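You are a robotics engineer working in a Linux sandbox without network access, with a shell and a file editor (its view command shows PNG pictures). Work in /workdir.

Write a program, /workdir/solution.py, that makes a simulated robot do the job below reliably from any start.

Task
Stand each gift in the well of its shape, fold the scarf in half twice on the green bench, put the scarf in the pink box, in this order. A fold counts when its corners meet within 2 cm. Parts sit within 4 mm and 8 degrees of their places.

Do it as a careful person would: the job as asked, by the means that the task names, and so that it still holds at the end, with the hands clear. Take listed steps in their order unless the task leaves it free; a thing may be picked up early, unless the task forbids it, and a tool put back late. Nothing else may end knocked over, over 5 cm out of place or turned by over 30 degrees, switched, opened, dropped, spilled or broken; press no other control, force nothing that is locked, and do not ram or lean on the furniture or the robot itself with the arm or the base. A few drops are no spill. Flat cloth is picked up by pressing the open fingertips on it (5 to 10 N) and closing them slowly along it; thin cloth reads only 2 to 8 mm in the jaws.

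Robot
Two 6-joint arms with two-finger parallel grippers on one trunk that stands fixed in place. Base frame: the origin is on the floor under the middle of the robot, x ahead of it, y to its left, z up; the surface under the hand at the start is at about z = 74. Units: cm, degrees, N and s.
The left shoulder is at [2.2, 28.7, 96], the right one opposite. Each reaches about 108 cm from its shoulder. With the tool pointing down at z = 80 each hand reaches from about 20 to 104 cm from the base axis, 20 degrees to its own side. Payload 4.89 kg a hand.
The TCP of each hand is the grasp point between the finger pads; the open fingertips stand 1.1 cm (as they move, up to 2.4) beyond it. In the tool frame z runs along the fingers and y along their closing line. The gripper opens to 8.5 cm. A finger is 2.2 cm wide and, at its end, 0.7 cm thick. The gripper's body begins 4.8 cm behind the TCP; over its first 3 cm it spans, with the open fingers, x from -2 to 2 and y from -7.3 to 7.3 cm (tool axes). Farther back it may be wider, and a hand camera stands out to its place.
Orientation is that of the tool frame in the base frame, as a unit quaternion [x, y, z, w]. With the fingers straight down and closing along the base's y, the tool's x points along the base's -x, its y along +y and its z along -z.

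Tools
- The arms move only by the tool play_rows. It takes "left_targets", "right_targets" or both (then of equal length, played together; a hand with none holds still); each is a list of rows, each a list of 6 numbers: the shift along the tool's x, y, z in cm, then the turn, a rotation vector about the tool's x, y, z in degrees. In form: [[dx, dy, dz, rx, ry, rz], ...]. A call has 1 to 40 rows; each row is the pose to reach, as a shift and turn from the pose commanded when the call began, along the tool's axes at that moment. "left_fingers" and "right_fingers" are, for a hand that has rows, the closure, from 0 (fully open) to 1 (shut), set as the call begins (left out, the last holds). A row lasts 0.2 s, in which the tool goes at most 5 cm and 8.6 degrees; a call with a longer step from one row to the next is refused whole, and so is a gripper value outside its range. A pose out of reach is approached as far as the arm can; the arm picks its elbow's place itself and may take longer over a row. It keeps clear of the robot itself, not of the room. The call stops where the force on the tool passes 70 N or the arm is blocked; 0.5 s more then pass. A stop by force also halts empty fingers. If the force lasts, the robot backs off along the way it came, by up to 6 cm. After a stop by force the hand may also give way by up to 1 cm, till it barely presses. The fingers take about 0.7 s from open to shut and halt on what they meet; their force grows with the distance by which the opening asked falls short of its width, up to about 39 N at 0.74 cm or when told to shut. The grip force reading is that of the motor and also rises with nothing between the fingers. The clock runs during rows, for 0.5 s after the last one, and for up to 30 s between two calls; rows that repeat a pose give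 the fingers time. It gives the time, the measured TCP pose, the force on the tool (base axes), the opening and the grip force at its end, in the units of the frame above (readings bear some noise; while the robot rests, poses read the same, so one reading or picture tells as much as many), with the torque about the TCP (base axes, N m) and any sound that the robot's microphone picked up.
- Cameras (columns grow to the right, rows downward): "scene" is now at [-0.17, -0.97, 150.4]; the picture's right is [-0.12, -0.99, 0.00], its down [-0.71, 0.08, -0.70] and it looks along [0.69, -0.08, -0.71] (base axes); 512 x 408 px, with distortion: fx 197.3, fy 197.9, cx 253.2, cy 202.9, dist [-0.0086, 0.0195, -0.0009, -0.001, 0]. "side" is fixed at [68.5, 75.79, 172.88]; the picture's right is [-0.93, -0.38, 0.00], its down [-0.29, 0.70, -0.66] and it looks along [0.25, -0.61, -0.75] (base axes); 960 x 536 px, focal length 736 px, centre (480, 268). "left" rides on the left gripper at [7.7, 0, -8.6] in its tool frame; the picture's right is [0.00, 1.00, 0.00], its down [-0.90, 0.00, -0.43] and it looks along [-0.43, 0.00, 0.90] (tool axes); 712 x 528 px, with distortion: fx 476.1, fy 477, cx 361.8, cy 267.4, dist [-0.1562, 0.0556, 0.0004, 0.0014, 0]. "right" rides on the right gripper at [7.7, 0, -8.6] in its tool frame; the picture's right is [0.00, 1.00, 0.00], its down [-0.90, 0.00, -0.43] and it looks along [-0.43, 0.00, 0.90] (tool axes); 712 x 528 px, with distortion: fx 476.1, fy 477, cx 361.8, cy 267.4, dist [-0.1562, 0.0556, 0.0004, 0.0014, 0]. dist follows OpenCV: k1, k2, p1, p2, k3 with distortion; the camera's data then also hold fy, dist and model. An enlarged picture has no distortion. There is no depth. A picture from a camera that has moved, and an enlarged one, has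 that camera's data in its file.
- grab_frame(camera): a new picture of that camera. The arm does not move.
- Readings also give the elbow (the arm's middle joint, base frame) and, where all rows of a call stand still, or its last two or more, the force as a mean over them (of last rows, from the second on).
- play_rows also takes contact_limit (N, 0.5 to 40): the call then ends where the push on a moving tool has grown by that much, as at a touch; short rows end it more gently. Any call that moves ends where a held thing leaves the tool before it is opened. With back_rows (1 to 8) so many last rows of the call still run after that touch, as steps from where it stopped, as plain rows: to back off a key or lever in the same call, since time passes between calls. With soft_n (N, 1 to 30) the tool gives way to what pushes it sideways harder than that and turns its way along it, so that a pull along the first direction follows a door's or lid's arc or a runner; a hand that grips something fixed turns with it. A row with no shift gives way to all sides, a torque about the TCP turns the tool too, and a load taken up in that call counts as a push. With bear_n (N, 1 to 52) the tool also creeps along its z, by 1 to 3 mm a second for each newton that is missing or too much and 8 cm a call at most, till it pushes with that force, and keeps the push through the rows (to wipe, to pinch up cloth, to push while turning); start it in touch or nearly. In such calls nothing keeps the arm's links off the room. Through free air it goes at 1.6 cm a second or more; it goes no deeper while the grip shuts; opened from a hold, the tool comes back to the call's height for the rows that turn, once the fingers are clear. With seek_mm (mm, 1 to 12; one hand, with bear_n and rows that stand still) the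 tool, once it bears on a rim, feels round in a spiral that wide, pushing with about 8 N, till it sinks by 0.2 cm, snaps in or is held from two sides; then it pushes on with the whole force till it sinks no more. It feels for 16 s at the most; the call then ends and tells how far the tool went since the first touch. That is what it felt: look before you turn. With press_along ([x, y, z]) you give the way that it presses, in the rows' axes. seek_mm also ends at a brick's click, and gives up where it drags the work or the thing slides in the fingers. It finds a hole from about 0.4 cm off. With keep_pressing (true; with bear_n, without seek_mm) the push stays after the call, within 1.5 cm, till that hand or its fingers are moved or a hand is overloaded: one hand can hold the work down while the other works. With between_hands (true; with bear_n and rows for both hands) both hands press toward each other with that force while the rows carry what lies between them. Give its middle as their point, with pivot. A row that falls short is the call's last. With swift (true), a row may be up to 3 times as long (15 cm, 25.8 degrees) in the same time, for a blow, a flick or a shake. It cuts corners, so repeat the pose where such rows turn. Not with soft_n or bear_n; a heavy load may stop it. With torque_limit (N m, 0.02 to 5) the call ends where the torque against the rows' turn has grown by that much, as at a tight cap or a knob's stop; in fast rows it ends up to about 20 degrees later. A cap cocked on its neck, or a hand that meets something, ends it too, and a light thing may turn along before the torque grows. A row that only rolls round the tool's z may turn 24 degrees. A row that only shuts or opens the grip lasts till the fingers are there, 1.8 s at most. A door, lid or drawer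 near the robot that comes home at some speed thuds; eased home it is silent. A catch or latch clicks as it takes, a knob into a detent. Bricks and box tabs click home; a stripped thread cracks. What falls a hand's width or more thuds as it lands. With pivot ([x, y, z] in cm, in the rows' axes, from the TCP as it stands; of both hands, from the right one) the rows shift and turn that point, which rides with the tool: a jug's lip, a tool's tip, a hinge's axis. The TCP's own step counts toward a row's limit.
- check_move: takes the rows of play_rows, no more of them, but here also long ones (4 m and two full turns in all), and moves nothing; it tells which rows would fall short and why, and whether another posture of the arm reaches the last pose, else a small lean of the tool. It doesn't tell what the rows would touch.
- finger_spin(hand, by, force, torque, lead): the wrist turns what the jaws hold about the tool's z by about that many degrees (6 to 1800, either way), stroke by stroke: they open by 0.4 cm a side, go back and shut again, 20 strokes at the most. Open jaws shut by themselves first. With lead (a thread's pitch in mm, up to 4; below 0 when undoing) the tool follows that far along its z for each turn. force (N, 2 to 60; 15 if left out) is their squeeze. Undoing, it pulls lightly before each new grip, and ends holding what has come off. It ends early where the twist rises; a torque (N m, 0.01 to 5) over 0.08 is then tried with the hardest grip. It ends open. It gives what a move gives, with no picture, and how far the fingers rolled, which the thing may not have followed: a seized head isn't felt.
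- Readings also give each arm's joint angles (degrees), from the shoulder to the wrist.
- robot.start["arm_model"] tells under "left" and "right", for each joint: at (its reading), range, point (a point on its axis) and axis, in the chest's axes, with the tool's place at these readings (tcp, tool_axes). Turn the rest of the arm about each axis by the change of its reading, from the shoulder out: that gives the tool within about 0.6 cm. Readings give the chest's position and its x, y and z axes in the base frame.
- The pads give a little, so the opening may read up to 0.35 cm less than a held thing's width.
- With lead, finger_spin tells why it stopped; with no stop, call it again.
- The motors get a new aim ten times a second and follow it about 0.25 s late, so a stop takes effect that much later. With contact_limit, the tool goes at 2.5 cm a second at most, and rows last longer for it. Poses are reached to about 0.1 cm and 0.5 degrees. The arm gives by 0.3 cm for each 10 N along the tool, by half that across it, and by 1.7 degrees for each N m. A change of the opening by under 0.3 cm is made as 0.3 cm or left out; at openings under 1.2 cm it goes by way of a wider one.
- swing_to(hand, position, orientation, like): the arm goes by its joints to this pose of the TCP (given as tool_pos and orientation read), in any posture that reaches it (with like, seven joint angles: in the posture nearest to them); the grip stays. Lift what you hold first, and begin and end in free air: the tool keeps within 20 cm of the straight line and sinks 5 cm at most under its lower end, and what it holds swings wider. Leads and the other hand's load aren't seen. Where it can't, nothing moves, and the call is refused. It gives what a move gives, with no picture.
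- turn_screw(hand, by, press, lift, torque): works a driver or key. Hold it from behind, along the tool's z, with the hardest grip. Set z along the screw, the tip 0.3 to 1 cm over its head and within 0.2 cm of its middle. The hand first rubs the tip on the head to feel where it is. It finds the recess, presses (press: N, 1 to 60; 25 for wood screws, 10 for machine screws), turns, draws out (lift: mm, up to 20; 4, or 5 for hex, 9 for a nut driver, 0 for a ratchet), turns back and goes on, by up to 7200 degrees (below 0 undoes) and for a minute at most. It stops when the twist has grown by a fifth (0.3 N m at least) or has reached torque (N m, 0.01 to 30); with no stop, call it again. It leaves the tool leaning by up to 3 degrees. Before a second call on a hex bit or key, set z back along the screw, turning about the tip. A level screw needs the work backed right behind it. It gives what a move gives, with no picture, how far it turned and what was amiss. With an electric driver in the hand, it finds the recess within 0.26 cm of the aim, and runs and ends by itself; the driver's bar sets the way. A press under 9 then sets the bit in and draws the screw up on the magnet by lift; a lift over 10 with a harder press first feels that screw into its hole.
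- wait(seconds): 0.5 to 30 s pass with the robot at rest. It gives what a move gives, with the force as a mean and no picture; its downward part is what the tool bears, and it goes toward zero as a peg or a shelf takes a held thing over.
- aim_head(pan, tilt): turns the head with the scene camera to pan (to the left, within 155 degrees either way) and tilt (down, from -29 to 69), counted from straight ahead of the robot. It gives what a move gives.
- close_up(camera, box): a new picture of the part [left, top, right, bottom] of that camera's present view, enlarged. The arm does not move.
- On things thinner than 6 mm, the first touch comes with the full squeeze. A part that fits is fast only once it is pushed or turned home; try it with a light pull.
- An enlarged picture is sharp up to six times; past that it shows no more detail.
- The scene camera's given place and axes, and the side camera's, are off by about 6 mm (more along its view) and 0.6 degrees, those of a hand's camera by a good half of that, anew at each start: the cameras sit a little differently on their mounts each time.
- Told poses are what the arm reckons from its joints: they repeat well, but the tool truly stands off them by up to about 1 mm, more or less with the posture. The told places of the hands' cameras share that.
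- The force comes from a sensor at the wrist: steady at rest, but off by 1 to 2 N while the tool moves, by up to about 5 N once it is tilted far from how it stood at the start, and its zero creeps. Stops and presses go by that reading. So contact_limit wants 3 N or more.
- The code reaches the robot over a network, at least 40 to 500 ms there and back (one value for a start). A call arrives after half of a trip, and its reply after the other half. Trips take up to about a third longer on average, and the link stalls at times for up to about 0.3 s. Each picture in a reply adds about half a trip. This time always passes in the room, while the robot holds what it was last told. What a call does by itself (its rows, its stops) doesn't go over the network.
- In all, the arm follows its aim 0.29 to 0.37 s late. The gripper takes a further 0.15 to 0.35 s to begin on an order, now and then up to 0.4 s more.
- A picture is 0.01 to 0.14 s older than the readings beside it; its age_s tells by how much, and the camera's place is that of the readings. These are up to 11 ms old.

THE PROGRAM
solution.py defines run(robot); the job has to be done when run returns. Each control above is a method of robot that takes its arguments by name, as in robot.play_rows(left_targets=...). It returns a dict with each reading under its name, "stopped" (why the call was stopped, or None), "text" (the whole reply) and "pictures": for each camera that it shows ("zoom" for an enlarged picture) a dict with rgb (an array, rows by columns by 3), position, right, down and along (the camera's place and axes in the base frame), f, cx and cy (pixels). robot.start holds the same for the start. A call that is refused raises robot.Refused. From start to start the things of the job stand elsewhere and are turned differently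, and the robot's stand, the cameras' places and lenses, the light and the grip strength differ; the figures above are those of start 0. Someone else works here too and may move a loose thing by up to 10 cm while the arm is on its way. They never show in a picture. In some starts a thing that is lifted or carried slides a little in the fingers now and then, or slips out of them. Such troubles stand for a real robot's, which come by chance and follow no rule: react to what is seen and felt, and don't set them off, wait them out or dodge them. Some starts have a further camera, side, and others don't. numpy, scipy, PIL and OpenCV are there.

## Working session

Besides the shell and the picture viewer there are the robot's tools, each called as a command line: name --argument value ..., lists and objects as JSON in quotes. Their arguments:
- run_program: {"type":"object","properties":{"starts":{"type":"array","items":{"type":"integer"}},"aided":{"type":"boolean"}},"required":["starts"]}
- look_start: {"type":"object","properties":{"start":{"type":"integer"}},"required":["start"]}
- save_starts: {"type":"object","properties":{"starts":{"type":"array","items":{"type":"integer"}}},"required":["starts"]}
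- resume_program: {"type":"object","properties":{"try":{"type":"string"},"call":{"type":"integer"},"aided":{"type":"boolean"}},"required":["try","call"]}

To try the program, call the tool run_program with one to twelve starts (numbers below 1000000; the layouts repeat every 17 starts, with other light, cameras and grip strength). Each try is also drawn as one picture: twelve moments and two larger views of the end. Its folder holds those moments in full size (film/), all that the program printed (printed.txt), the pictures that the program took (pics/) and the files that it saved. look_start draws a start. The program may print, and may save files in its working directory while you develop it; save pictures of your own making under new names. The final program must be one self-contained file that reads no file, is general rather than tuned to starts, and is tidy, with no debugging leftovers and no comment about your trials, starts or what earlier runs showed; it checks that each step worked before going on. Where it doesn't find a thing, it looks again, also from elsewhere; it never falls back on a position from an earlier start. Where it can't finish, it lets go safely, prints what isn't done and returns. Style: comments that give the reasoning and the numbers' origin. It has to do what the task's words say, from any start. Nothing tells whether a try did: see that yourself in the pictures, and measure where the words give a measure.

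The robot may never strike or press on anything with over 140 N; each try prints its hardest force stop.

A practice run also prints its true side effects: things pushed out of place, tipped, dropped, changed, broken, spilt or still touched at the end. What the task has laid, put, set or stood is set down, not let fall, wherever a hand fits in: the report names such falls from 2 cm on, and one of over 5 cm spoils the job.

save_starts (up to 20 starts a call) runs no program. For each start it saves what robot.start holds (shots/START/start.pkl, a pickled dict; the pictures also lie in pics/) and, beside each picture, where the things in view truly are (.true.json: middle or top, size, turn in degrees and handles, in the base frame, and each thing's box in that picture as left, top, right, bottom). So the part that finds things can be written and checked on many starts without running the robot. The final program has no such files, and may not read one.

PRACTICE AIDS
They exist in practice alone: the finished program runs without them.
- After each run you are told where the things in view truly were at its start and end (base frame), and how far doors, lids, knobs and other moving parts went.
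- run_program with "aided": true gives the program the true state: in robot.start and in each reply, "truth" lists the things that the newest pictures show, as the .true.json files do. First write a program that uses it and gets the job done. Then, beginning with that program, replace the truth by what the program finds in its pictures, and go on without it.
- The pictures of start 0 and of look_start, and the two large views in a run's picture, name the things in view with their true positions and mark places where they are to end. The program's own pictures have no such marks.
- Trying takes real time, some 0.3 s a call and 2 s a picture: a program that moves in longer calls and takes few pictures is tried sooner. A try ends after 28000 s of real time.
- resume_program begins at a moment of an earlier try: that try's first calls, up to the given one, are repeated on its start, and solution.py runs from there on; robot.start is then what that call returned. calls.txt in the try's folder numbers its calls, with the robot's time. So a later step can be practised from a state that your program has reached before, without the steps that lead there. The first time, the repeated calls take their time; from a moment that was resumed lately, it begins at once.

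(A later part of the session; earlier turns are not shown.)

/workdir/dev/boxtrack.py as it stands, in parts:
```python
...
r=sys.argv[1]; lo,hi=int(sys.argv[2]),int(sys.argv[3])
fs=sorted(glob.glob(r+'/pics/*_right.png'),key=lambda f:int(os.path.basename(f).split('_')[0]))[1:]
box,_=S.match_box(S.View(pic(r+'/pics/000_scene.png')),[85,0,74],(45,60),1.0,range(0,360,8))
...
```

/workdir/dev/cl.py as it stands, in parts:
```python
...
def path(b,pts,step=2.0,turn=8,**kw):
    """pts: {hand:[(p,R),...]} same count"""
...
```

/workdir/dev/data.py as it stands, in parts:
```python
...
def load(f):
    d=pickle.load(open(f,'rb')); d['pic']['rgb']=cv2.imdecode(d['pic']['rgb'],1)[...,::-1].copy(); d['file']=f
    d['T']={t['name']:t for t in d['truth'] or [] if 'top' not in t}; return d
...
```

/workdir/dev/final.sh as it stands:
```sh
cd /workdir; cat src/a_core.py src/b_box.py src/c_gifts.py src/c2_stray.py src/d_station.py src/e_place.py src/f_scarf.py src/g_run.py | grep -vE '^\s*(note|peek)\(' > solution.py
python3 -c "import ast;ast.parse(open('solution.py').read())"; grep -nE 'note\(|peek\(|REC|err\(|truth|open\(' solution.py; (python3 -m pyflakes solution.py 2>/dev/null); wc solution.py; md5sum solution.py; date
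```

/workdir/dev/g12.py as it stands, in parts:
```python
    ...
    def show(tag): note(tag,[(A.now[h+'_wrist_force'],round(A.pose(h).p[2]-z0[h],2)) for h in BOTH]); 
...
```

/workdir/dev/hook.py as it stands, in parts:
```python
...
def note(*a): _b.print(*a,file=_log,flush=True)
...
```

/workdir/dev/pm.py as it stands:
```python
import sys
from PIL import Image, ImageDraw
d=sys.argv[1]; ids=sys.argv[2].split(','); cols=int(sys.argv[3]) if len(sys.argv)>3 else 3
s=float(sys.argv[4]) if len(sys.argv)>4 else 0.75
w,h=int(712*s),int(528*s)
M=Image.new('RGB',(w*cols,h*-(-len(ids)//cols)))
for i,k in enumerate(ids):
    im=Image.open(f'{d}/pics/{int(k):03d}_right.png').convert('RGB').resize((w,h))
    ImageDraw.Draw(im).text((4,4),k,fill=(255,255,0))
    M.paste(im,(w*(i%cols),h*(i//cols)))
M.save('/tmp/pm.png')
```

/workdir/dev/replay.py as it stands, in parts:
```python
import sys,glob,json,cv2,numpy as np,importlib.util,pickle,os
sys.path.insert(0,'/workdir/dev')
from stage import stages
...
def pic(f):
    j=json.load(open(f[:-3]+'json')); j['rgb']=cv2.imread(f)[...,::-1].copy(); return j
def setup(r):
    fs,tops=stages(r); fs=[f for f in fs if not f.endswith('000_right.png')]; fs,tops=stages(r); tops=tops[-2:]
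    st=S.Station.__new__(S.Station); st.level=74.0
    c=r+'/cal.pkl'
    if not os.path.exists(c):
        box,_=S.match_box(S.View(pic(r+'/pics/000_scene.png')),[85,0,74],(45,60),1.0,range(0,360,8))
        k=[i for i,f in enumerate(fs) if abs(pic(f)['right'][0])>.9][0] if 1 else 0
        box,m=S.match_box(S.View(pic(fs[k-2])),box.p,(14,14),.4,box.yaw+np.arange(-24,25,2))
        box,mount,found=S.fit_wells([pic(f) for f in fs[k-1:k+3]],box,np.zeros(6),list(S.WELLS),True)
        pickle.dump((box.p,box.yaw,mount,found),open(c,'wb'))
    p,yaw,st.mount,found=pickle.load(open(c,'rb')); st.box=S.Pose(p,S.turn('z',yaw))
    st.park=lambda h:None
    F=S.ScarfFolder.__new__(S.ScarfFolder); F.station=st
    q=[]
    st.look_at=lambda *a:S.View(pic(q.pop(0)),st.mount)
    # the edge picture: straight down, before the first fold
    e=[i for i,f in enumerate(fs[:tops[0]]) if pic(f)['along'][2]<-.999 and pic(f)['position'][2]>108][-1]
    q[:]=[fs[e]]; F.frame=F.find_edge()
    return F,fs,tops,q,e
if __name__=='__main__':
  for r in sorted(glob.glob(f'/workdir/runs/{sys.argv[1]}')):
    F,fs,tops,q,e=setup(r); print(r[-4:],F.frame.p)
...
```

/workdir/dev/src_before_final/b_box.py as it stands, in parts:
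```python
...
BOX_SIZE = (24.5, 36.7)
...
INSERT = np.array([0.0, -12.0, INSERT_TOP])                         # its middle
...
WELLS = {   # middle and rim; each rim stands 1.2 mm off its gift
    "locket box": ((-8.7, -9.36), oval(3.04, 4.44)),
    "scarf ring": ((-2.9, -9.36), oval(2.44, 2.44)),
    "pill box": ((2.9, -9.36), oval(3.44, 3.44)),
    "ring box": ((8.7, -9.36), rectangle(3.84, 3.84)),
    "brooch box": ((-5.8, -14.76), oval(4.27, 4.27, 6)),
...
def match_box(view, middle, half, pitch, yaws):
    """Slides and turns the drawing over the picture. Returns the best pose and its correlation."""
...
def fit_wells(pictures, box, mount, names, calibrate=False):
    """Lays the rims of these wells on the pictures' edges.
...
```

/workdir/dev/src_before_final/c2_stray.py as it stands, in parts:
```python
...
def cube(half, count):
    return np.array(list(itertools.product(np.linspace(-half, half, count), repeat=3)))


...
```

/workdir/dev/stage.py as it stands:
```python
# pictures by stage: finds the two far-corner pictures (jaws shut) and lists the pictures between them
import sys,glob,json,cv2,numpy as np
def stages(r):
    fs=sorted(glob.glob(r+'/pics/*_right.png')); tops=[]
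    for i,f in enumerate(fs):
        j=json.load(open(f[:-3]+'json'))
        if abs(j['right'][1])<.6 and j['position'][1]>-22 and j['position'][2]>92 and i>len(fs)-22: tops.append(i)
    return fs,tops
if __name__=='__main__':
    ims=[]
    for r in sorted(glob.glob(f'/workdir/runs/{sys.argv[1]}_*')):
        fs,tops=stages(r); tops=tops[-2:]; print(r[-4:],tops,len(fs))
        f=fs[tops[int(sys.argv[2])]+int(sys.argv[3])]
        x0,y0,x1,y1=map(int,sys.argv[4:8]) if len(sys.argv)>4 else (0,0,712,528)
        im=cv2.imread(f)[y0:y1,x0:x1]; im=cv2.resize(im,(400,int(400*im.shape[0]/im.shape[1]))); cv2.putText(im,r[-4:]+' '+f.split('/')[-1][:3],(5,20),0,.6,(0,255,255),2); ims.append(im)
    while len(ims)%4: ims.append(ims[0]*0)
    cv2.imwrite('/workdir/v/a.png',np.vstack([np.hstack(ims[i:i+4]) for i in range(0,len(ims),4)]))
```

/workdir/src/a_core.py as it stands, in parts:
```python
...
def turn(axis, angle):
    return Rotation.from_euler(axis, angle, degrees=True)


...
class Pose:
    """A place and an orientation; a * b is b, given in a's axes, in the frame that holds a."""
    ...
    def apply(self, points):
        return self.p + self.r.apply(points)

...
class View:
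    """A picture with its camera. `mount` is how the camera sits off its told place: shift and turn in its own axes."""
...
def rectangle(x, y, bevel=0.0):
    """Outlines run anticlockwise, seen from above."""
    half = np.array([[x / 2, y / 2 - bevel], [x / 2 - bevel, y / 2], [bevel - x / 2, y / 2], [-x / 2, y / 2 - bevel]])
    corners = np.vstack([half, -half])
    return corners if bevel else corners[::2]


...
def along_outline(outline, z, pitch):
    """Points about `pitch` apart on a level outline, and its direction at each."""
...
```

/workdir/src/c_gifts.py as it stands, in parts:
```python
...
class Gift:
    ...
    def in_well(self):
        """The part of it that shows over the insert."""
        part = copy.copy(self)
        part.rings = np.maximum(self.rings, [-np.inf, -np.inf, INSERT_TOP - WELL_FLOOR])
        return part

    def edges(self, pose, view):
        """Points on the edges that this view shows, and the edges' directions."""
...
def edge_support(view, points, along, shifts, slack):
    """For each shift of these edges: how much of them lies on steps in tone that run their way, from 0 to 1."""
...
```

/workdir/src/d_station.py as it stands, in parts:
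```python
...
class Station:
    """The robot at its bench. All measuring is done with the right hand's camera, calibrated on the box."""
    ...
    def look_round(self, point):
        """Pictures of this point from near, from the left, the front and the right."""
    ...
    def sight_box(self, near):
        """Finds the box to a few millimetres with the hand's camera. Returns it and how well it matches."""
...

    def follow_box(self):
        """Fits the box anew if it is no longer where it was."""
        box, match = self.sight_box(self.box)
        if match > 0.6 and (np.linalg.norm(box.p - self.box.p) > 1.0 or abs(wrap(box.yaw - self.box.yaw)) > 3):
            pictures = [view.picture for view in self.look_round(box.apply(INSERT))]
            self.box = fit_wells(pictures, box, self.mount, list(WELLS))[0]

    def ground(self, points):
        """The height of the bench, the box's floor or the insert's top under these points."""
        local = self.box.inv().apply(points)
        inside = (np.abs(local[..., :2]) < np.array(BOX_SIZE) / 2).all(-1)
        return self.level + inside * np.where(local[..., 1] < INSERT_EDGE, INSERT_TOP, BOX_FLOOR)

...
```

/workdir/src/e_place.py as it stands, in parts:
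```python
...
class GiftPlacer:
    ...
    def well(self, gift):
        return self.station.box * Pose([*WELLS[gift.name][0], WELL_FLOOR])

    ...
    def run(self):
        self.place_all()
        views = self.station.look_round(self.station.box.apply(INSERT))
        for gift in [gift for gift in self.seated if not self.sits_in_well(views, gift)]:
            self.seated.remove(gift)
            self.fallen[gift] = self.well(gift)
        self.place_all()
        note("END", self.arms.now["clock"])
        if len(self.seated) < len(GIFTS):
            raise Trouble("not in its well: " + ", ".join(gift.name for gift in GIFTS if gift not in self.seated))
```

View /tmp/pm.png

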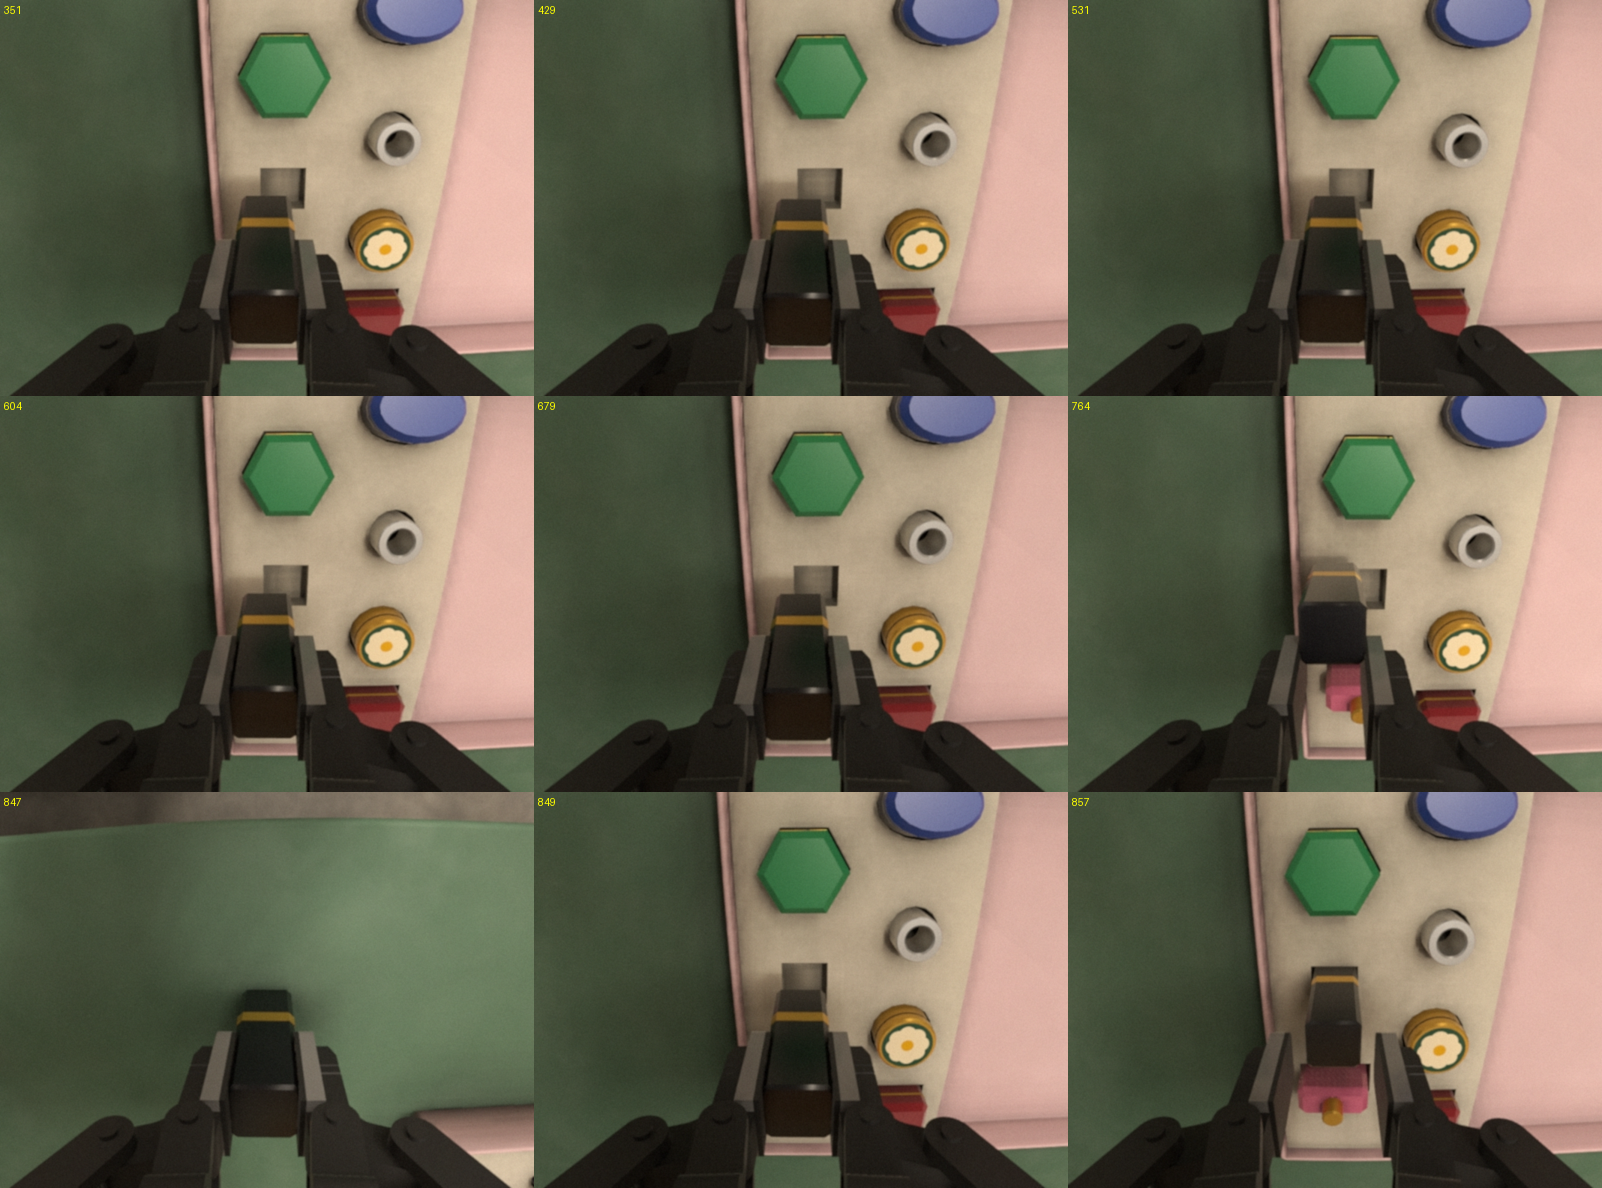

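```bash
cd /workdir && cat > dev/refit.py <<'E'
import sys,glob,os
sys.path.insert(0,'/workdir/dev')
from replay import *
from multiprocessing import Pool
def one(r):
    fs=sorted(glob.glob(r+'/pics/*_right.png'),key=lambda f:int(os.path.basename(f).split('_')[0]))[1:]
    js=[json.load(open(f[:-3]+'json')) for f in fs]
    box,_=S.match_box(S.View(pic(r+'/pics/000_scene.png')),[85,0,74],(45,60),1.0,range(0,360,8))
    k=[i for i,j in enumerate(js) if abs(j['right'][0])>.9][0]
    box,m=S.match_box(S.View(pic(fs[k-2])),box.p,(14,14),.4,box.yaw+np.arange(-24,25,2))
    box,mount,found=S.fit_wells([pic(f) for f in fs[k-1:k+3]],box,np.zeros(6),list(S.WELLS),True)
    e=[i for i,j in enumerate(js) if j['along'][2]<-.999 and j['position'][2]>108][-1]
    out=r[-13:]
    ids=range(e-3,e)
    if '4015' in r: ids=[i for i,f in enumerate(fs) if os.path.basename(f)[:3] in('861','864','867')]; box=box+[0,1.42,0]
    P=[pic(fs[i]) for i in ids]
    for d in ([0,0,0],[.4,-.4,0],[-.4,.4,0]):
        b,_,f=S.fit_wells(P,S.Pose(box.p+d,S.turn('z',box.yaw+d[0]*3)),mount,list(S.WELLS)); out+=f'  {(b.p-box.p)[:2]} {b.yaw-box.yaw:.2f} f{f:.2f}'
    st=S.Station.__new__(S.Station); st.box=box; st.arms=None
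    G=S.GiftPlacer(st); views=[S.View(p,mount) for p in P]
    out+='\n      '
    for g in S.GIFTS:
        shifts,part=S.cube(.6,9),g.in_well()
        sup=np.mean([S.edge_support(v,*part.edges(G.well(g),v),shifts,.1) for v in views],0)
        out+=f' {g.name[:4]} {sup.max():.2f}/{np.linalg.norm(shifts[sup.argmax()]+.08*S.UP):.2f}'
    return out
if __name__=='__main__':
    for o in Pool(4).imap(one,sorted(glob.glob('/workdir/runs/'+sys.argv[1]))): print(o)
E
nproc; python3 dev/refit.py '082_*'
```

```text
2
082_start4012  [-0.02  0.04] -0.05 f0.61  [-0.02  0.04] -0.06 f0.61  [-0.02  0.04] -0.05 f0.61
       ring 0.58/0.43 pill 0.58/0.17 scar 0.56/0.17 lock 0.59/0.17 broo 0.61/0.17 scen 0.49/0.27 lips 0.59/0.17
082_start4013  [-0.01 -0.01] 0.04 f0.62  [-0.01 -0.01] 0.03 f0.62  [-0.01 -0.01] 0.03 f0.62
       ring 0.54/0.07 pill 0.55/0.22 scar 0.51/0.17 lock 0.60/0.23 broo 0.64/0.07 scen 0.42/0.17 lips 0.61/0.17
082_start4014  [ 0.03 -0.02] -0.05 f0.56  [ 0.03 -0.02] -0.05 f0.56  [ 0.03 -0.02] -0.05 f0.56
       ring 0.60/0.07 pill 0.57/0.07 scar 0.54/0.07 lock 0.57/0.22 broo 0.60/0.17 scen 0.49/0.17 lips 0.56/0.17
082_start4015  [-0.01  0.01] -0.07 f0.47  [-0.01  0.01] -0.07 f0.47  [-0.01  0.01] -0.07 f0.47
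       ring 0.63/0.17 pill 0.59/0.23 scar 0.55/0.08 lock 0.23/0.51 broo 0.45/0.08 scen 0.48/0.27 lips 0.64/0.17
082_start4016  [0.03 0.01] 0.02 f0.63  [0.03 0.01] 0.02 f0.63  [0.03 0.01] 0.02 f0.63
       ring 0.65/0.07 pill 0.59/0.27 scar 0.57/0.17 lock 0.60/0.17 broo 0.65/0.17 scen 0.51/0.17 lips 0.61/0.17
082_start4017  [-0.02  0.  ] 0.05 f0.60  [-0.02  0.  ] 0.05 f0.60  [-0.02  0.  ] 0.05 f0.60
       ring 0.63/0.07 pill 0.59/0.17 scar 0.58/0.07 lock 0.57/0.17 broo 0.61/0.31 scen 0.52/0.07 lips 0.59/0.17
082_start4018  [0.02 0.  ] -0.02 f0.61  [0.02 0.  ] -0.02 f0.61  [0.02 0.  ] -0.02 f0.61
       ring 0.62/0.07 pill 0.59/0.07 scar 0.56/0.17 lock 0.51/0.07 broo 0.64/0.17 scen 0.49/0.08 lips 0.59/0.27
082_start4019  [ 0.03 -0.02] -0.05 f0.59  [ 0.03 -0.02] -0.05 f0.59  [ 0.03 -0.03] -0.05 f0.59
       ring 0.64/0.07 pill 0.59/0.08 scar 0.57/0.07 lock 0.52/0.07 broo 0.63/0.17 scen 0.51/0.17 lips 0.59/0.08
082_start4020  [ 0.04 -0.03] -0.05 f0.56  [ 0.04 -0.03] -0.05 f0.56  [ 0.04 -0.03] -0.05 f0.56
       ring 0.61/0.17 pill 0.57/0.31 scar 0.54/0.07 lock 0.53/0.23 broo 0.66/0.23 scen 0.49/0.08 lips 0.61/0.31
082_start4021  [ 0.01 -0.  ] 0.06 f0.61  [ 0.01 -0.  ] 0.06 f0.61  [ 0.01 -0.  ] 0.06 f0.61
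       ring 0.64/0.31 pill 0.58/0.07 scar 0.57/0.17 lock 0.57/0.17 broo 0.64/0.17 scen 0.48/0.07 lips 0.60/0.08
082_start4022  [0.03 0.03] -0.04 f0.57  [0.03 0.03] -0.04 f0.57  [0.03 0.03] -0.04 f0.57
       ring 0.60/0.31 pill 0.58/0.07 scar 0.57/0.17 lock 0.58/0.27 broo 0.64/0.17 scen 0.49/0.23 lips 0.56/0.08
082_start4023  [0.02 0.02] -0.01 f0.63  [0.02 0.02] -0.01 f0.62  [0.02 0.02] -0.01 f0.63
       ring 0.62/0.31 pill 0.58/0.08 scar 0.58/0.17 lock 0.52/0.27 broo 0.62/0.27 scen 0.52/0.17 lips 0.60/0.08
```

```bash
cd /workdir && python3 dev/pm.py runs/082_start4015 861,864,867,870,873,877,880,883,886,953,956,959,963,966,969,972 4 0.55; cat src/c2_stray.py; sed -n 1,125p src/c_gifts.py
```

```text
# ---------------------------------------------------------------- a gift that has fallen and may lie any way

def colours_of(view, gift, pose):
    """Some 300 colours from inside the gift's outline."""
    outline = view.project(pose.apply(gift.hull))
    inside = np.zeros(view.tones.shape[:2], np.uint8)
    cv2.fillConvexPoly(inside, cv2.convexHull(np.int32(0.85 * outline + 0.15 * outline.mean(0))), 1)
    colours = brightness_and_tint(view.tones)[inside > 0]
    return colours[::max(1, len(colours) // 300)]


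def likeness(view, colours):
    """For each pixel, from 0 to 1: how much nearer its colour is to these than to what is common in the picture."""
    looks = brightness_and_tint(view.tones)[::3, ::3]
    flat = looks.reshape(-1, 3)
    own, common = cKDTree(colours).query(flat, [15])[0], cKDTree(flat[::17]).query(flat, [50])[0]
    return cv2.resize((common / (common + own + 1e-6)).reshape(looks.shape[:2]).astype(np.float32), tuple(view.size))


def best_blob(views, colours, grid):
    """The point of a grid in space that looks most like the middle of a thing with these colours, and how much."""
    score = 0
    for view in views:
        pixels = view.project(grid)
        likely = sample(cv2.GaussianBlur(likeness(view, colours), (0, 0), 15), pixels)      # 15 pixels are 0.8 cm
        score = score + likely * (view.shows(pixels) & (pixels[..., 1] < FINGER_ROW + 60)) / len(views)
    return grid[score.argmax()], score.max()


def cube(half, count):
    return np.array(list(itertools.product(np.linspace(-half, half, count), repeat=3)))


def mark_contrast(views, gift, pose):
    """How much the gift's seam, band or cap stands out from what is over and under it."""
    z, half = gift.mark
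    points, along = along_outline(gift.circle[:, :2] if z > gift.rings[3, 0, 2] else gift.rings[1, :, :2], z, 0.2)
    normals, points, up = pose.r.apply(np.cross(along, UP)), pose.apply(points), pose.r.apply(UP)
    total = 0.0
    for view in views:
        facing = points[(normals * unit(view.origin - points)).sum(1) > 0.3]
        if len(facing):
            heights = np.add.outer(np.linspace(-0.25, 0.25, 11), [-half, 0, half])         # the pose is that uncertain
            under, on, over = np.moveaxis(sample(view.tones, view.project(facing + heights[..., None, None] * up)), 1, 0)
            total += np.sqrt(np.maximum(((on - under) * (on - over)).sum(-1), 0)).sum(1).max()
    return total


def fit_stray(views, gift, middle):
    """Fits all six freedoms of the gift to the edges in several pictures. Returns the pose and its support."""
    def rated(point, rotation, shifts, slack):
        pose = Pose(point, rotation) * Pose(-gift.middle)
        support = np.mean([edge_support(view, *gift.edges(pose, view), shifts, slack) for view in views], 0)
        return support.max(), point + shifts[support.argmax()], rotation

    def refined(fit, angle):
        for turns in np.eye(3):
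            rotations = (Rotation.from_rotvec(share * angle * turns, degrees=True) * fit[2] for share in (0, -1, 1))
            fit = max((rated(fit[1], r, cube(angle / 45, 3), angle / 50) for r in rotations), key=lambda fit: fit[0])
        return fit

    # Either way up it has nearly the same outline, so its axis is tried over half a sphere, in steps of 20 degrees.
    fits = [rated(middle, Rotation.from_euler("ZYZ", [way, tilt, roll], degrees=True), cube(0.9, 5), 0.3)
            for tilt in (0, 20, 40, 60, 80) for way in np.linspace(0, 360, 1 + tilt // 5, endpoint=False)
            for roll in range(0, max(gift.period, 1), 22)]
    for keep, angle in ((16, 14), (10, 10), (6, 7), (4, 5), (3, 3), (2, 2)):
        fits = [refined(fit, angle) for fit in sorted(fits, key=lambda fit: -fit[0])[:keep]]
    support, point, rotation = max(fits, key=lambda fit: fit[0])
    poses = [Pose(point, rotation * turn("x", flip)) * Pose(-gift.middle) for flip in (0, 180)]
    if not gift.mark:
        return min(poses, key=lambda pose: pose.tilt), support
    note("  marks", [round(float(mark_contrast(views, gift, pose)), 1) for pose in poses])
    return max(poses, key=lambda pose: mark_contrast(views, gift, pose)), support


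# ---------------------------------------------------------------- the gifts

class Gift:
    """A prism with bevelled ends. Its frame is in the middle of its foot, turned as it stands in its well."""

    def __init__(self, name, colour, outline, size, body, bevel, period, grips, mark, grip_height=1.2, circle=None):
        self.name, self.tint, self.period = name, np.array(colour), period
        self.grips, self.mark, self.grip_height = grips, mark, grip_height
        levels = [(0.1, 0.0), (0.0, 0.15), (0.0, body - bevel), (bevel, body)]
        self.rings = np.array([[[x, y, z] for x, y in outline(*np.subtract(size, 2 * inset))] for inset, z in levels])
        self.circle = np.c_[oval(circle[0], circle[0]), [circle[1]] * 16] if circle else np.zeros((0, 3))
        self.hull = np.vstack([along_outline(outline(*size), z, 0.4)[0] for z in (0.0, body / 2, body)] + [self.circle])
        self.middle = np.array([0.0, 0.0, body / 2])

    def in_well(self):
        """The part of it that shows over the insert."""
        part = copy.copy(self)
        part.rings = np.maximum(self.rings, [-np.inf, -np.inf, INSERT_TOP - WELL_FLOOR])
        return part

    def edges(self, pose, view):
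        """Points on the edges that this view shows, and the edges' directions."""
        corners = pose.apply(self.rings.reshape(-1, 3))
        contour = corners[cv2.convexHull(view.project(corners).astype(np.float32), returnPoints=False)[:, 0]]
        shoulder, up = pose.apply(self.rings[2]), pose.r.apply(UP)
        lines = [np.stack([loop, np.roll(loop, -1, 0)], 1) for loop in (contour, shoulder, pose.apply(self.circle))]
        facing = (np.cross(lines[1][:, 1] - shoulder, up) * (view.origin - shoulder)).sum(1) > 0
        lines = np.vstack([lines[0], lines[1][facing], lines[2][:len(lines[2]) * int(up @ (view.origin - pose.p) > 0)]])
        steps = lines[:, 1] - lines[:, 0]
        ends = np.cumsum(np.linalg.norm(np.cross(steps, unit(view.origin - pose.p)), axis=1))
        place = np.interp((np.arange(70) + 0.5) / 70 * ends[-1], np.r_[0, ends], np.arange(len(ends) + 1))
        line = place.astype(int)
        return lines[line, 0] + steps[line] * (place - line)[:, None], unit(steps[line])


WHITE = np.array([0.17, 0.14])     # tints are taken against the bench's
FINGER_ROW = 340                    # from this row down, the fingers stand in a hand's picture
ANY_WAY = range(0, 180, 15)
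# Tints and sizes were measured in pictures from several sides, the widths also with the jaws.
# period: the turn after which it looks the same; grips: (width, directions in which the jaws may close);
# mark: height and width of the seam, band or cap that tells its top from its foot; circle: a cap or bore on top.
GIFTS = [
    Gift("ring box", (1.1, 0.2), lambda x, y: rectangle(x, y, 0.3), (3.6, 3.6), body=3.0, bevel=0.25,
         period=90, grips=[(3.6, (0, 90))], mark=(2.0, 0.25)),
    Gift("pill box", (0.25, -0.1), oval, (3.2, 3.2), body=2.4, bevel=0.15,
         period=0, grips=[(3.2, ANY_WAY)], mark=(1.6, 0.25)),
    Gift("scarf ring", (0.15, 0.1), oval, (2.2, 2.2), body=2.4, bevel=0.05,
         period=0, grips=[(2.2, ANY_WAY)], mark=None, circle=(1.36, 2.4)),
    Gift("locket box", (-0.15, 0.9), oval, (2.8, 4.2), body=2.6, bevel=0.35,
         period=180, grips=[(2.8, (0,)), (4.2, (90,))], mark=(1.75, 0.25)),
    Gift("brooch box", (-0.65, -0.3), lambda x, y: oval(x, y, 6), (4.0, 4.0), body=2.7, bevel=0.3,
         period=60, grips=[(3.46, (0, 60, 120))], mark=(1.8, 0.25)),
    Gift("scent bottle", (0.8, 0.3), lambda x, y: rectangle(x, y, 0.3), (1.8, 3.8), body=3.25, bevel=0.25,
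         period=180, grips=[(1.8, (0,)), (3.8, (90,))], mark=(3.8, 0.9), circle=(1.1, 4.3)),
    Gift("lipstick case", (0.1, 0.05), lambda x, y: rectangle(x, y, 0.15), (2.1, 2.1), body=6.4, bevel=0.1,
         period=90, grips=[(2.1, (0, 90))], mark=(2.6, 0.75), grip_height=3.3),
]


def edge_support(view, points, along, shifts, slack):
    """For each shift of these edges: how much of them lies on steps in tone that run their way, from 0 to 1."""
    normals = edge_normals(view, points, along)[1]
    normals *= max(1.3, slack * view.focal[0] / np.linalg.norm(points[0] - view.origin))
    pixels = view.project(points + shifts[:, None])
    across, lengthwise = (np.linalg.norm(sample(view.tones, pixels + way) - sample(view.tones, pixels - way), axis=-1)
                          for way in (normals, normals[:, ::-1] * [1, -1]))
    support = np.maximum(across - lengthwise, 0) / (across + lengthwise + 0.1)      # 0.1 is well over the grain
    return (support * view.shows(pixels)).mean(1)


def fit_gift(view, gift, pose, ways, axis, swing):
    """Searches from coarse to fine for the pose in which the gift's edges lie best on the picture's.

    It is shifted by up to each of `ways` and turned by up to `swing` about `axis`. Returns the pose and its support.
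    """
    ways, turn_step = np.array(ways, float), 10.0
    count = max(2, round(np.linalg.norm(ways, axis=1).max() / 0.15))
    for _ in range(3):
        shifts = np.array(list(itertools.product(np.linspace(-1, 1, 2 * count + 1), repeat=len(ways)))) @ ways
        slack = 0.6 * np.linalg.norm(ways, axis=1).max() / count        # a good half of the grid's pitch
        middle, best = pose.apply(gift.middle), (-1.0, None)
        for angle in np.arange(-round(swing / turn_step), round(swing / turn_step) + 1) * turn_step:
            turned = Pose(middle, Rotation.from_rotvec(angle * np.array(axis), degrees=True) * pose.r) * Pose(-gift.middle)
            support = edge_support(view, *gift.edges(turned, view), shifts, slack)
            if support.max() > best[0]:
                best = (support.max(), turned + shifts[support.argmax()])
        pose, ways, count = best[1], ways / count, 3
        swing, turn_step = min(swing, turn_step * 0.67), turn_step / 3
    return pose, best[0]


def tint(tones):
    return tones[..., [0, 2]] - tones[..., [1]]


def tint_error(view, gift, pose, bench_tint):
    """How far the gift's tint is from its own, which glare may wash out by two thirds toward that of white."""
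    outline = view.project(pose.apply(gift.hull))
    inside = outline.mean(0) + np.multiply.outer([0.5, 0.8], outline - outline.mean(0))
    seen = np.median(tint(sample(view.tones, inside)).reshape(-1, 2), 0) - bench_tint
    return min(np.linalg.norm(seen - WHITE - share * (gift.tint - WHITE)) for share in np.linspace(0.33, 1, 9))


def odd_spots(view, grid):
    """The places of a plan grid, 0.25 cm fine, where something of a gift's size stands out from its surroundings."""
    pixels = view.project(grid)
    looks = sample(brightness_and_tint(view.tones), pixels)
    looks = np.clip((looks - np.median(looks, (0, 1))) * 50 + 128, 0, 255).astype(np.uint8)
    odd = np.linalg.norm(looks.astype(np.float32) - cv2.medianBlur(looks, 45), axis=-1) / 50
    odd = cv2.GaussianBlur(np.minimum(odd, 0.5), (0, 0), 3.5)
    peaks = (odd == cv2.dilate(odd, np.ones((15, 15)))) & (odd > 0.15)
    return grid[peaks & view.shows(pixels, 15) & (pixels[..., 1] < FINGER_ROW)]


def hand_clearance(pose, opening, points):
    """The least distance from the gripper and its camera to these points."""
    local = pose.inv().apply(points)
    behind = tip_length(opening) - local[:, 2]          # its outline, by the given sizes, from the fingertips back
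    half_x = np.interp(behind, [0, 3.5, 5, 7.2, 9, 14], [1.1, 1.2, 1.5, 2.0, 3.8, 5.0])
    half_y = opening / 2 + np.interp(behind, [0, 1.3, 3.7, 5.5, 9], [0.8, 1.0, 2.2, 3.2, 3.4])
    gaps = np.c_[np.abs(local[:, 0]) - half_x, np.abs(local[:, 1]) - half_y, -behind]
    camera = np.linalg.norm(local - CAMERA, axis=1) - 2.3
    return np.minimum(np.linalg.norm(np.maximum(gaps, 0), axis=1), camera).min()
```

View /tmp/pm.png

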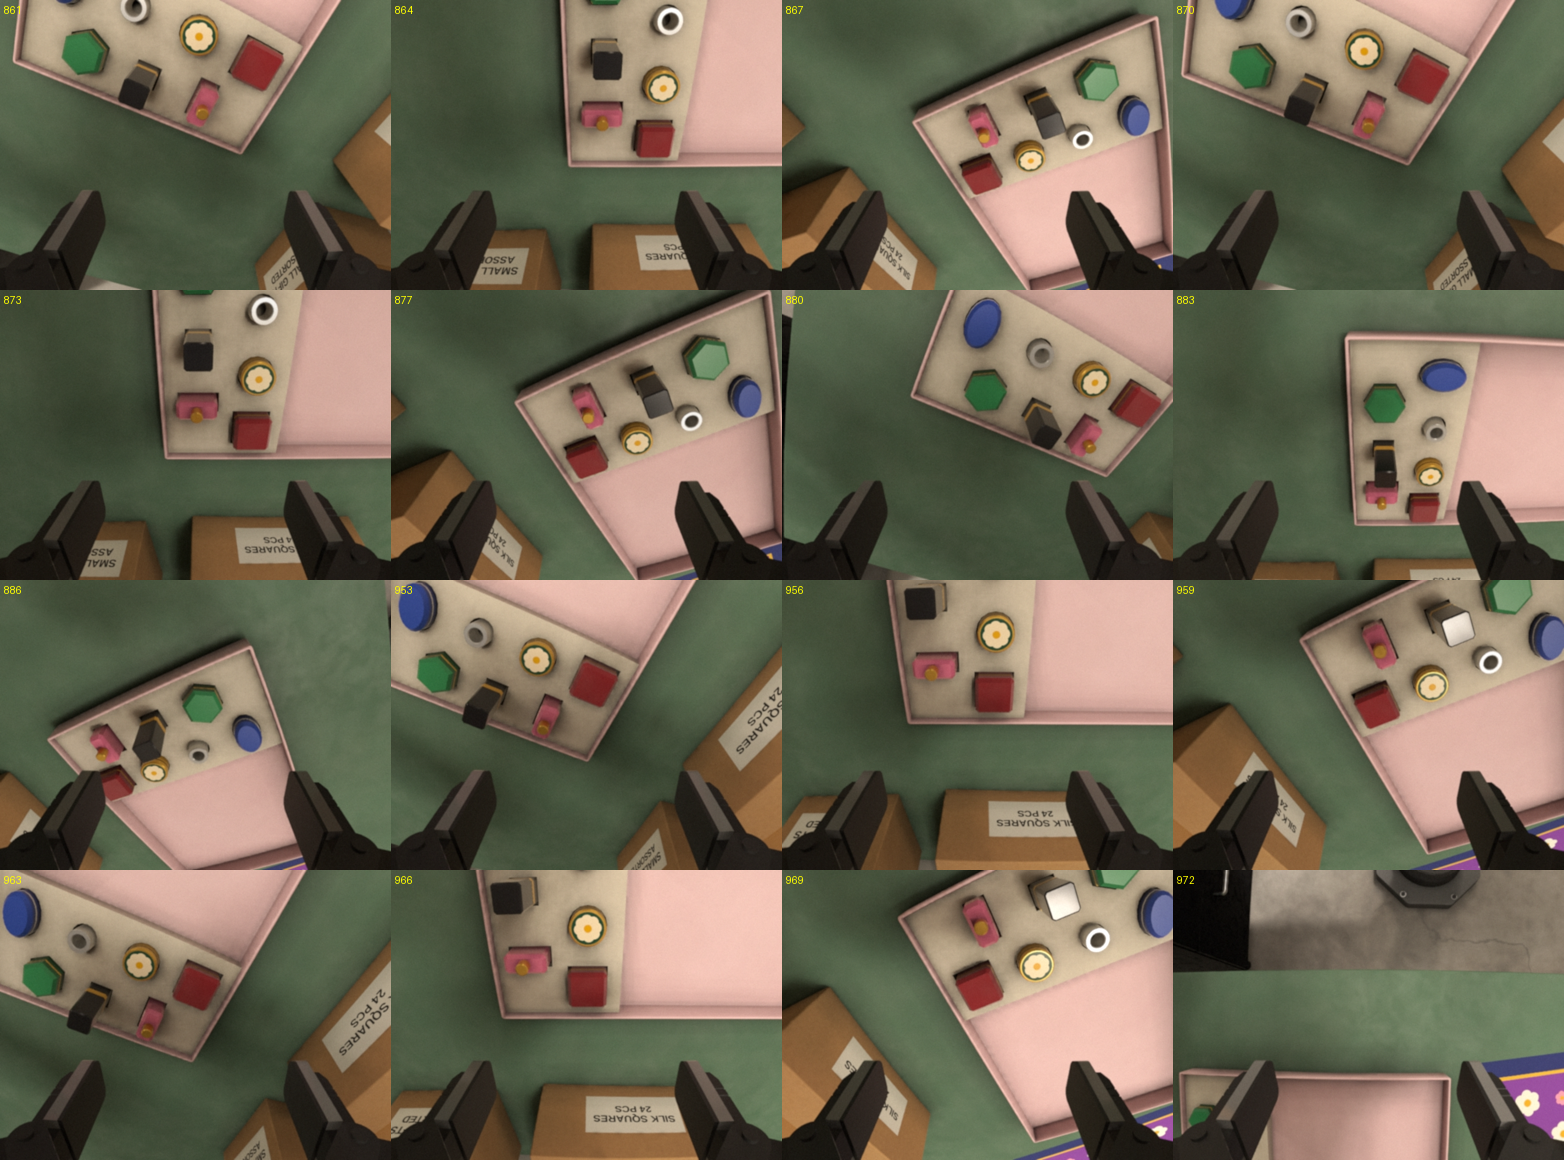

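```bash
cd /workdir && python3 - <<'E'
import re
p='src/d_station.py'; s=open(p).read()
old=s[s.index('    def follow_box(self):'):s.index('    def ground(self')]
new='''    def fit_box(self, near):
        """Fits the box anew to near views of its wells, which it returns. With gifts in them 0.6 of the rims show."""
        views = self.look_round(near.apply(INSERT))
        box, _, found = fit_wells([view.picture for view in views], near, self.mount, list(WELLS))
        corners = along_outline(rectangle(BOX_SIZE[0], 12.0) + INSERT[:2], 0, 6)[0]
        note("  refit", box.p - self.box.p, round(box.yaw - self.box.yaw, 2), round(found, 2))
        if found > 0.3 and np.abs(box.apply(corners) - self.box.apply(corners)).max() > 0.1:      # the fit's own scatter
            self.box = box
        return views

    def follow_box(self):
        """The box is light: someone may have moved it, or a gift that slid down in the jaws may have brushed it."""
        box, match = self.sight_box(self.box)
        self.fit_box(box if match > 0.55 else self.box)

'''
s=s.replace(old,new); open(p,'w').write(s)
p='src/e_place.py'; s=open(p).read()
s=s.replace("        views = self.station.look_round(self.station.box.apply(INSERT))\n","        views = self.station.fit_box(self.station.box)\n"); open(p,'w').write(s)
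E
cat > dev/ends.py <<'E'
import sys,re,itertools,numpy as np
for l in sys.stdin:
    l=l.strip()
    if not l: continue
    n,c=l.split(' ',1); c=np.array(eval(c))
    print(n,' '.join(f'{i}{j}:{np.linalg.norm(c[i]-c[j]):.2f}' for i,j in itertools.combinations(range(4),2)),'max %.2f'%max(np.linalg.norm(a-b) for a in c for b in c))
E
python3 dev/ends.py <<'E'
4012 [[92.1, -20.9, 74.5], [91.6, -21.0, 74.5], [91.1, -21.6, 74.6], [92.1, -21.4, 74.4]]
4013 [[92.1, -20.7, 74.4], [92.1, -20.8, 74.5], [91.6, -21.6, 74.7], [92.0, -21.0, 74.4]]
4014 [[91.9, -40.8, 74.7], [91.8, -40.5, 74.7], [91.2, -41.3, 74.8], [91.9, -41.1, 74.4]]
4015 [[97.3, -34.7, 74.5], [96.3, -34.3, 74.5], [96.1, -35.0, 74.6], [97.2, -35.2, 74.4]]
4016 [[91.9, -30.7, 74.5], [92.0, -30.3, 74.8], [91.5, -31.4, 75.2], [91.9, -30.9, 74.4]]
4017 [[92.4, -21.1, 74.5], [92.1, -20.5, 75.2], [92.0, -21.2, 75.6], [92.4, -21.5, 74.4]]
4018 [[96.4, -26.2, 74.5], [96.9, -25.5, 74.5], [96.4, -26.5, 74.5], [97.2, -26.2, 74.4]]
4019 [[92.1, -25.7, 74.5], [91.3, -25.8, 74.5], [91.3, -26.2, 74.6], [91.3, -26.5, 74.4]]
4020 [[92.4, -40.6, 74.9], [91.8, -40.8, 74.9], [91.6, -41.3, 74.9], [92.4, -41.1, 74.5]]
4021 [[91.7, -31.7, 74.4], [91.8, -31.4, 74.5], [90.8, -31.9, 74.5], [91.5, -32.1, 74.4]]
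4022 [[91.5, -26.5, 74.4], [91.9, -25.5, 74.5], [90.6, -26.3, 75.3], [91.4, -26.6, 74.4]]
4023 [[92.2, -20.9, 74.5], [91.5, -21.1, 74.5], [91.3, -21.7, 74.7], [91.5, -21.4, 74.4]]
E
```

```text
4012 01:0.51 02:1.22 03:0.51 12:0.79 13:0.65 23:1.04 max 1.22
4013 01:0.14 02:1.07 03:0.32 12:0.96 13:0.24 23:0.78 max 1.07
4014 01:0.32 02:0.87 03:0.42 12:1.00 13:0.68 23:0.83 max 1.00
4015 01:1.08 02:1.24 03:0.52 12:0.73 13:1.28 23:1.14 max 1.28
4016 01:0.51 02:1.07 03:0.22 12:1.27 13:0.73 23:1.02 max 1.27
4017 01:0.97 02:1.17 03:0.41 12:0.81 13:1.32 23:1.30 max 1.32
4018 01:0.86 02:0.30 03:0.81 12:1.12 13:0.77 23:0.86 max 1.12
4019 01:0.81 02:0.95 03:1.14 12:0.41 13:0.71 23:0.36 max 1.14
4020 01:0.63 02:1.06 03:0.64 12:0.54 13:0.78 23:0.92 max 1.06
4021 01:0.33 02:0.93 03:0.45 12:1.12 13:0.77 23:0.73 max 1.12
4022 01:1.08 02:1.29 03:0.14 12:1.72 13:1.21 23:1.24 max 1.72
4023 01:0.73 02:1.22 03:0.87 12:0.66 13:0.32 23:0.47 max 1.22
```

```bash
cd /workdir && for d in runs/081_* runs/078_* runs/079_* runs/080_*; do echo $d; grep -h "  hem" $d/printed.txt | sed 's/array//g' | cut -c1-200; done 2>/dev/null | head -80
```

```text
runs/081_start1735
runs/081_start1773
runs/081_start2042
runs/081_start2044
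runs/081_start2047
runs/081_start3009
runs/081_start3010
runs/081_start3012
runs/081_start3015
runs/081_start3018
runs/081_start3019
runs/081_start3020
runs/078_start3019
runs/079_start3019
runs/080_start3019
```

```bash
cd /workdir && ls runs/081_start1773; head -60 runs/081_start1773/printed.txt | cut -c1-260; cat dev/hook.py | head -70
```

```text
calls.txt
film
film.png
log.txt
p000.pkl
p001.pkl
p002.pkl
p003.pkl
p004.pkl
p005.pkl
p006.pkl
p007.pkl
p008.pkl
p009.pkl
p010.pkl
p011.pkl
p012.pkl
p013.pkl
p014.pkl
p015.pkl
p016.pkl
p017.pkl
p018.pkl
p019.pkl
p020.pkl
p021.pkl
p022.pkl
p023.pkl
p024.pkl
p025.pkl
p026.pkl
p027.pkl
p028.pkl
p029.pkl
p030.pkl
p031.pkl
p032.pkl
p033.pkl
pics
printed.txt
solution.py


# ======================= development only
import pickle as _pk, builtins as _b
_log=open('log.txt','w')
def note(*a): _b.print(*a,file=_log,flush=True)
np.set_printoptions(precision=2,suppress=True,linewidth=200)
REC=None
def err(gift,pose):
    t=REC.truth.get(gift.name)
    if not t: return ''
    e=pose.apply([0,0,gift.hull[:,2].max()/2])-t['centre']
    return 'err %s tilt %s%s'%(e,t.get('tilt'),'' if gift.name in REC.seen else ' (old)')
class Rec:
    def __init__(s,robot):
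        global REC; REC=s
        s.r=robot; s.start=robot.start; s.Refused=robot.Refused; s.n=0; s.truth={t['name']:t for t in robot.start.get('truth',[]) if 'top' not in t}; s.seen={}; s.last=robot.start; s.k=0; s.job=None
    def __getattr__(s,name):
        f=getattr(s.r,name)
        def g(**kw):
            rep=f(**kw); s.n+=1
            if 'right_tool_pos' in rep and name!='check_move':
                s.last=rep
                if rep['stopped'] and 'as much as was asked' not in rep['stopped']: note('   STOP call',s.n,rep['clock'],rep['stopped'])
                x=[l for l in rep['text'].split('\n') if 'sound' in l or 'hear' in l or 'thud' in l]
                if x: note('   SOUND',s.n,x)
            if rep.get('pictures'):
                s.seen={t['name']:t for t in rep.get('truth',[]) if 'top' not in t}
                for n,t in s.seen.items():
                    o=s.truth.get(n)
                    if o and 'centre' in t and np.linalg.norm(np.subtract(o['centre'],t['centre']))>.6 and n in WELLS and t.get('foot_top_z',[99])[0]<74.1: note('   MOVED',n,o['centre'],t['centre'],t.get('tilt'),'call',s.n,'pic',s.k)
                s.truth.update(s.seen)
                p=dict(list(rep['pictures'].values())[0]); p['rgb']=cv2.imencode('.png',p['rgb'][...,::-1])[1]
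                import sys; fr=sys._getframe(1); chain=[]
                while fr and len(chain)<6: chain.append(fr.f_code.co_name); fr=fr.f_back
                j=s.job; b=getattr(j,'box',None)
                _pk.dump({'pic':p,'truth':rep.get('truth'),'call':s.n,'tag':' '.join(c for c in chain if c not in('look','look_at','run')),'last':{k:v for k,v in s.last.items() if k not in('pictures','truth','arm_model')},
                          'mount':getattr(j,'mount',None),'bench':getattr(j,'level',None),'box':b and (b.p,b.yaw)},open('p%03d.pkl'%s.k,'wb')); s.k+=1
            return rep
        return g
def peek(F,tag,shoot=True):
    if 'truth' not in REC.start: return
    if shoot: REC.grab_frame(camera='scene')
    t=REC.seen.get('scarf')
    if not t: note('    ',tag,'not seen'); return
    c=F.frame.inv().apply(t['own_corners']); d=cdist(c,c)[np.triu_indices(4,1)]
    note('    ',tag,np.round(c,1).tolist(),'d',np.round(d,1).tolist(),'top',round(t.get('top_z',0)-F.frame.p[2],1))
def restore(robot,run):
    import glob,re
    R=Rec(robot); R.start.setdefault('truth',[]); S=Station.__new__(Station); R.job=S; S.robot=R; S.arms=Arms(R)
    d=_pk.load(open(sorted(glob.glob(f'/workdir/runs/{run}/p[0-9]*.pkl'))[-1],'rb')); S.mount=d['mount']; S.level=d['bench']; S.box=Pose(d['box'][0],turn('z',d['box'][1]))
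    F=ScarfFolder.__new__(ScarfFolder); F.station=S; F.arms=S.arms
    e=[l for l in open(f'/workdir/runs/{run}/log.txt') if l.startswith('edge')][-1]; note(e.strip()); x,y,sl=map(float,e.split()[1:4]); F.frame=Pose([x-CELL/2,y,S.level],turn('z',-np.degrees(np.arctan(sl))))
    return R,S,F
def variant():
    import os
    for k in range(100):
        try: os.mkdir(f'/workdir/dev/q/{k}'); note('variant',k); return k
        except FileExistsError: pass
def gaps(F,tag):
    REC.grab_frame(camera='scene'); c=F.frame.inv().apply(REC.seen['scarf']['own_corners'])
    note('   gaps',tag,np.round(c[:3]-c[3],1).tolist(),'max',round(cdist(c,c).max(),1))
def restore2(robot,run,edge):
    R=Rec(robot); R.start.setdefault('truth',[]); S=Station.__new__(Station); R.job=S; S.robot=R; S.arms=Arms(R)
    p,yaw,S.mount,_=_pk.load(open(f'/workdir/runs/{run}/cal.pkl','rb')); S.level=74.0; S.box=Pose(p,turn('z',yaw))
    F=ScarfFolder.__new__(ScarfFolder); F.station=S; F.arms=S.arms; F.frame=Pose([*edge,74.0])
    return R,S,F
def trace(R,F):
    mv=F.arms.move
    def move(paths,**kw):
```

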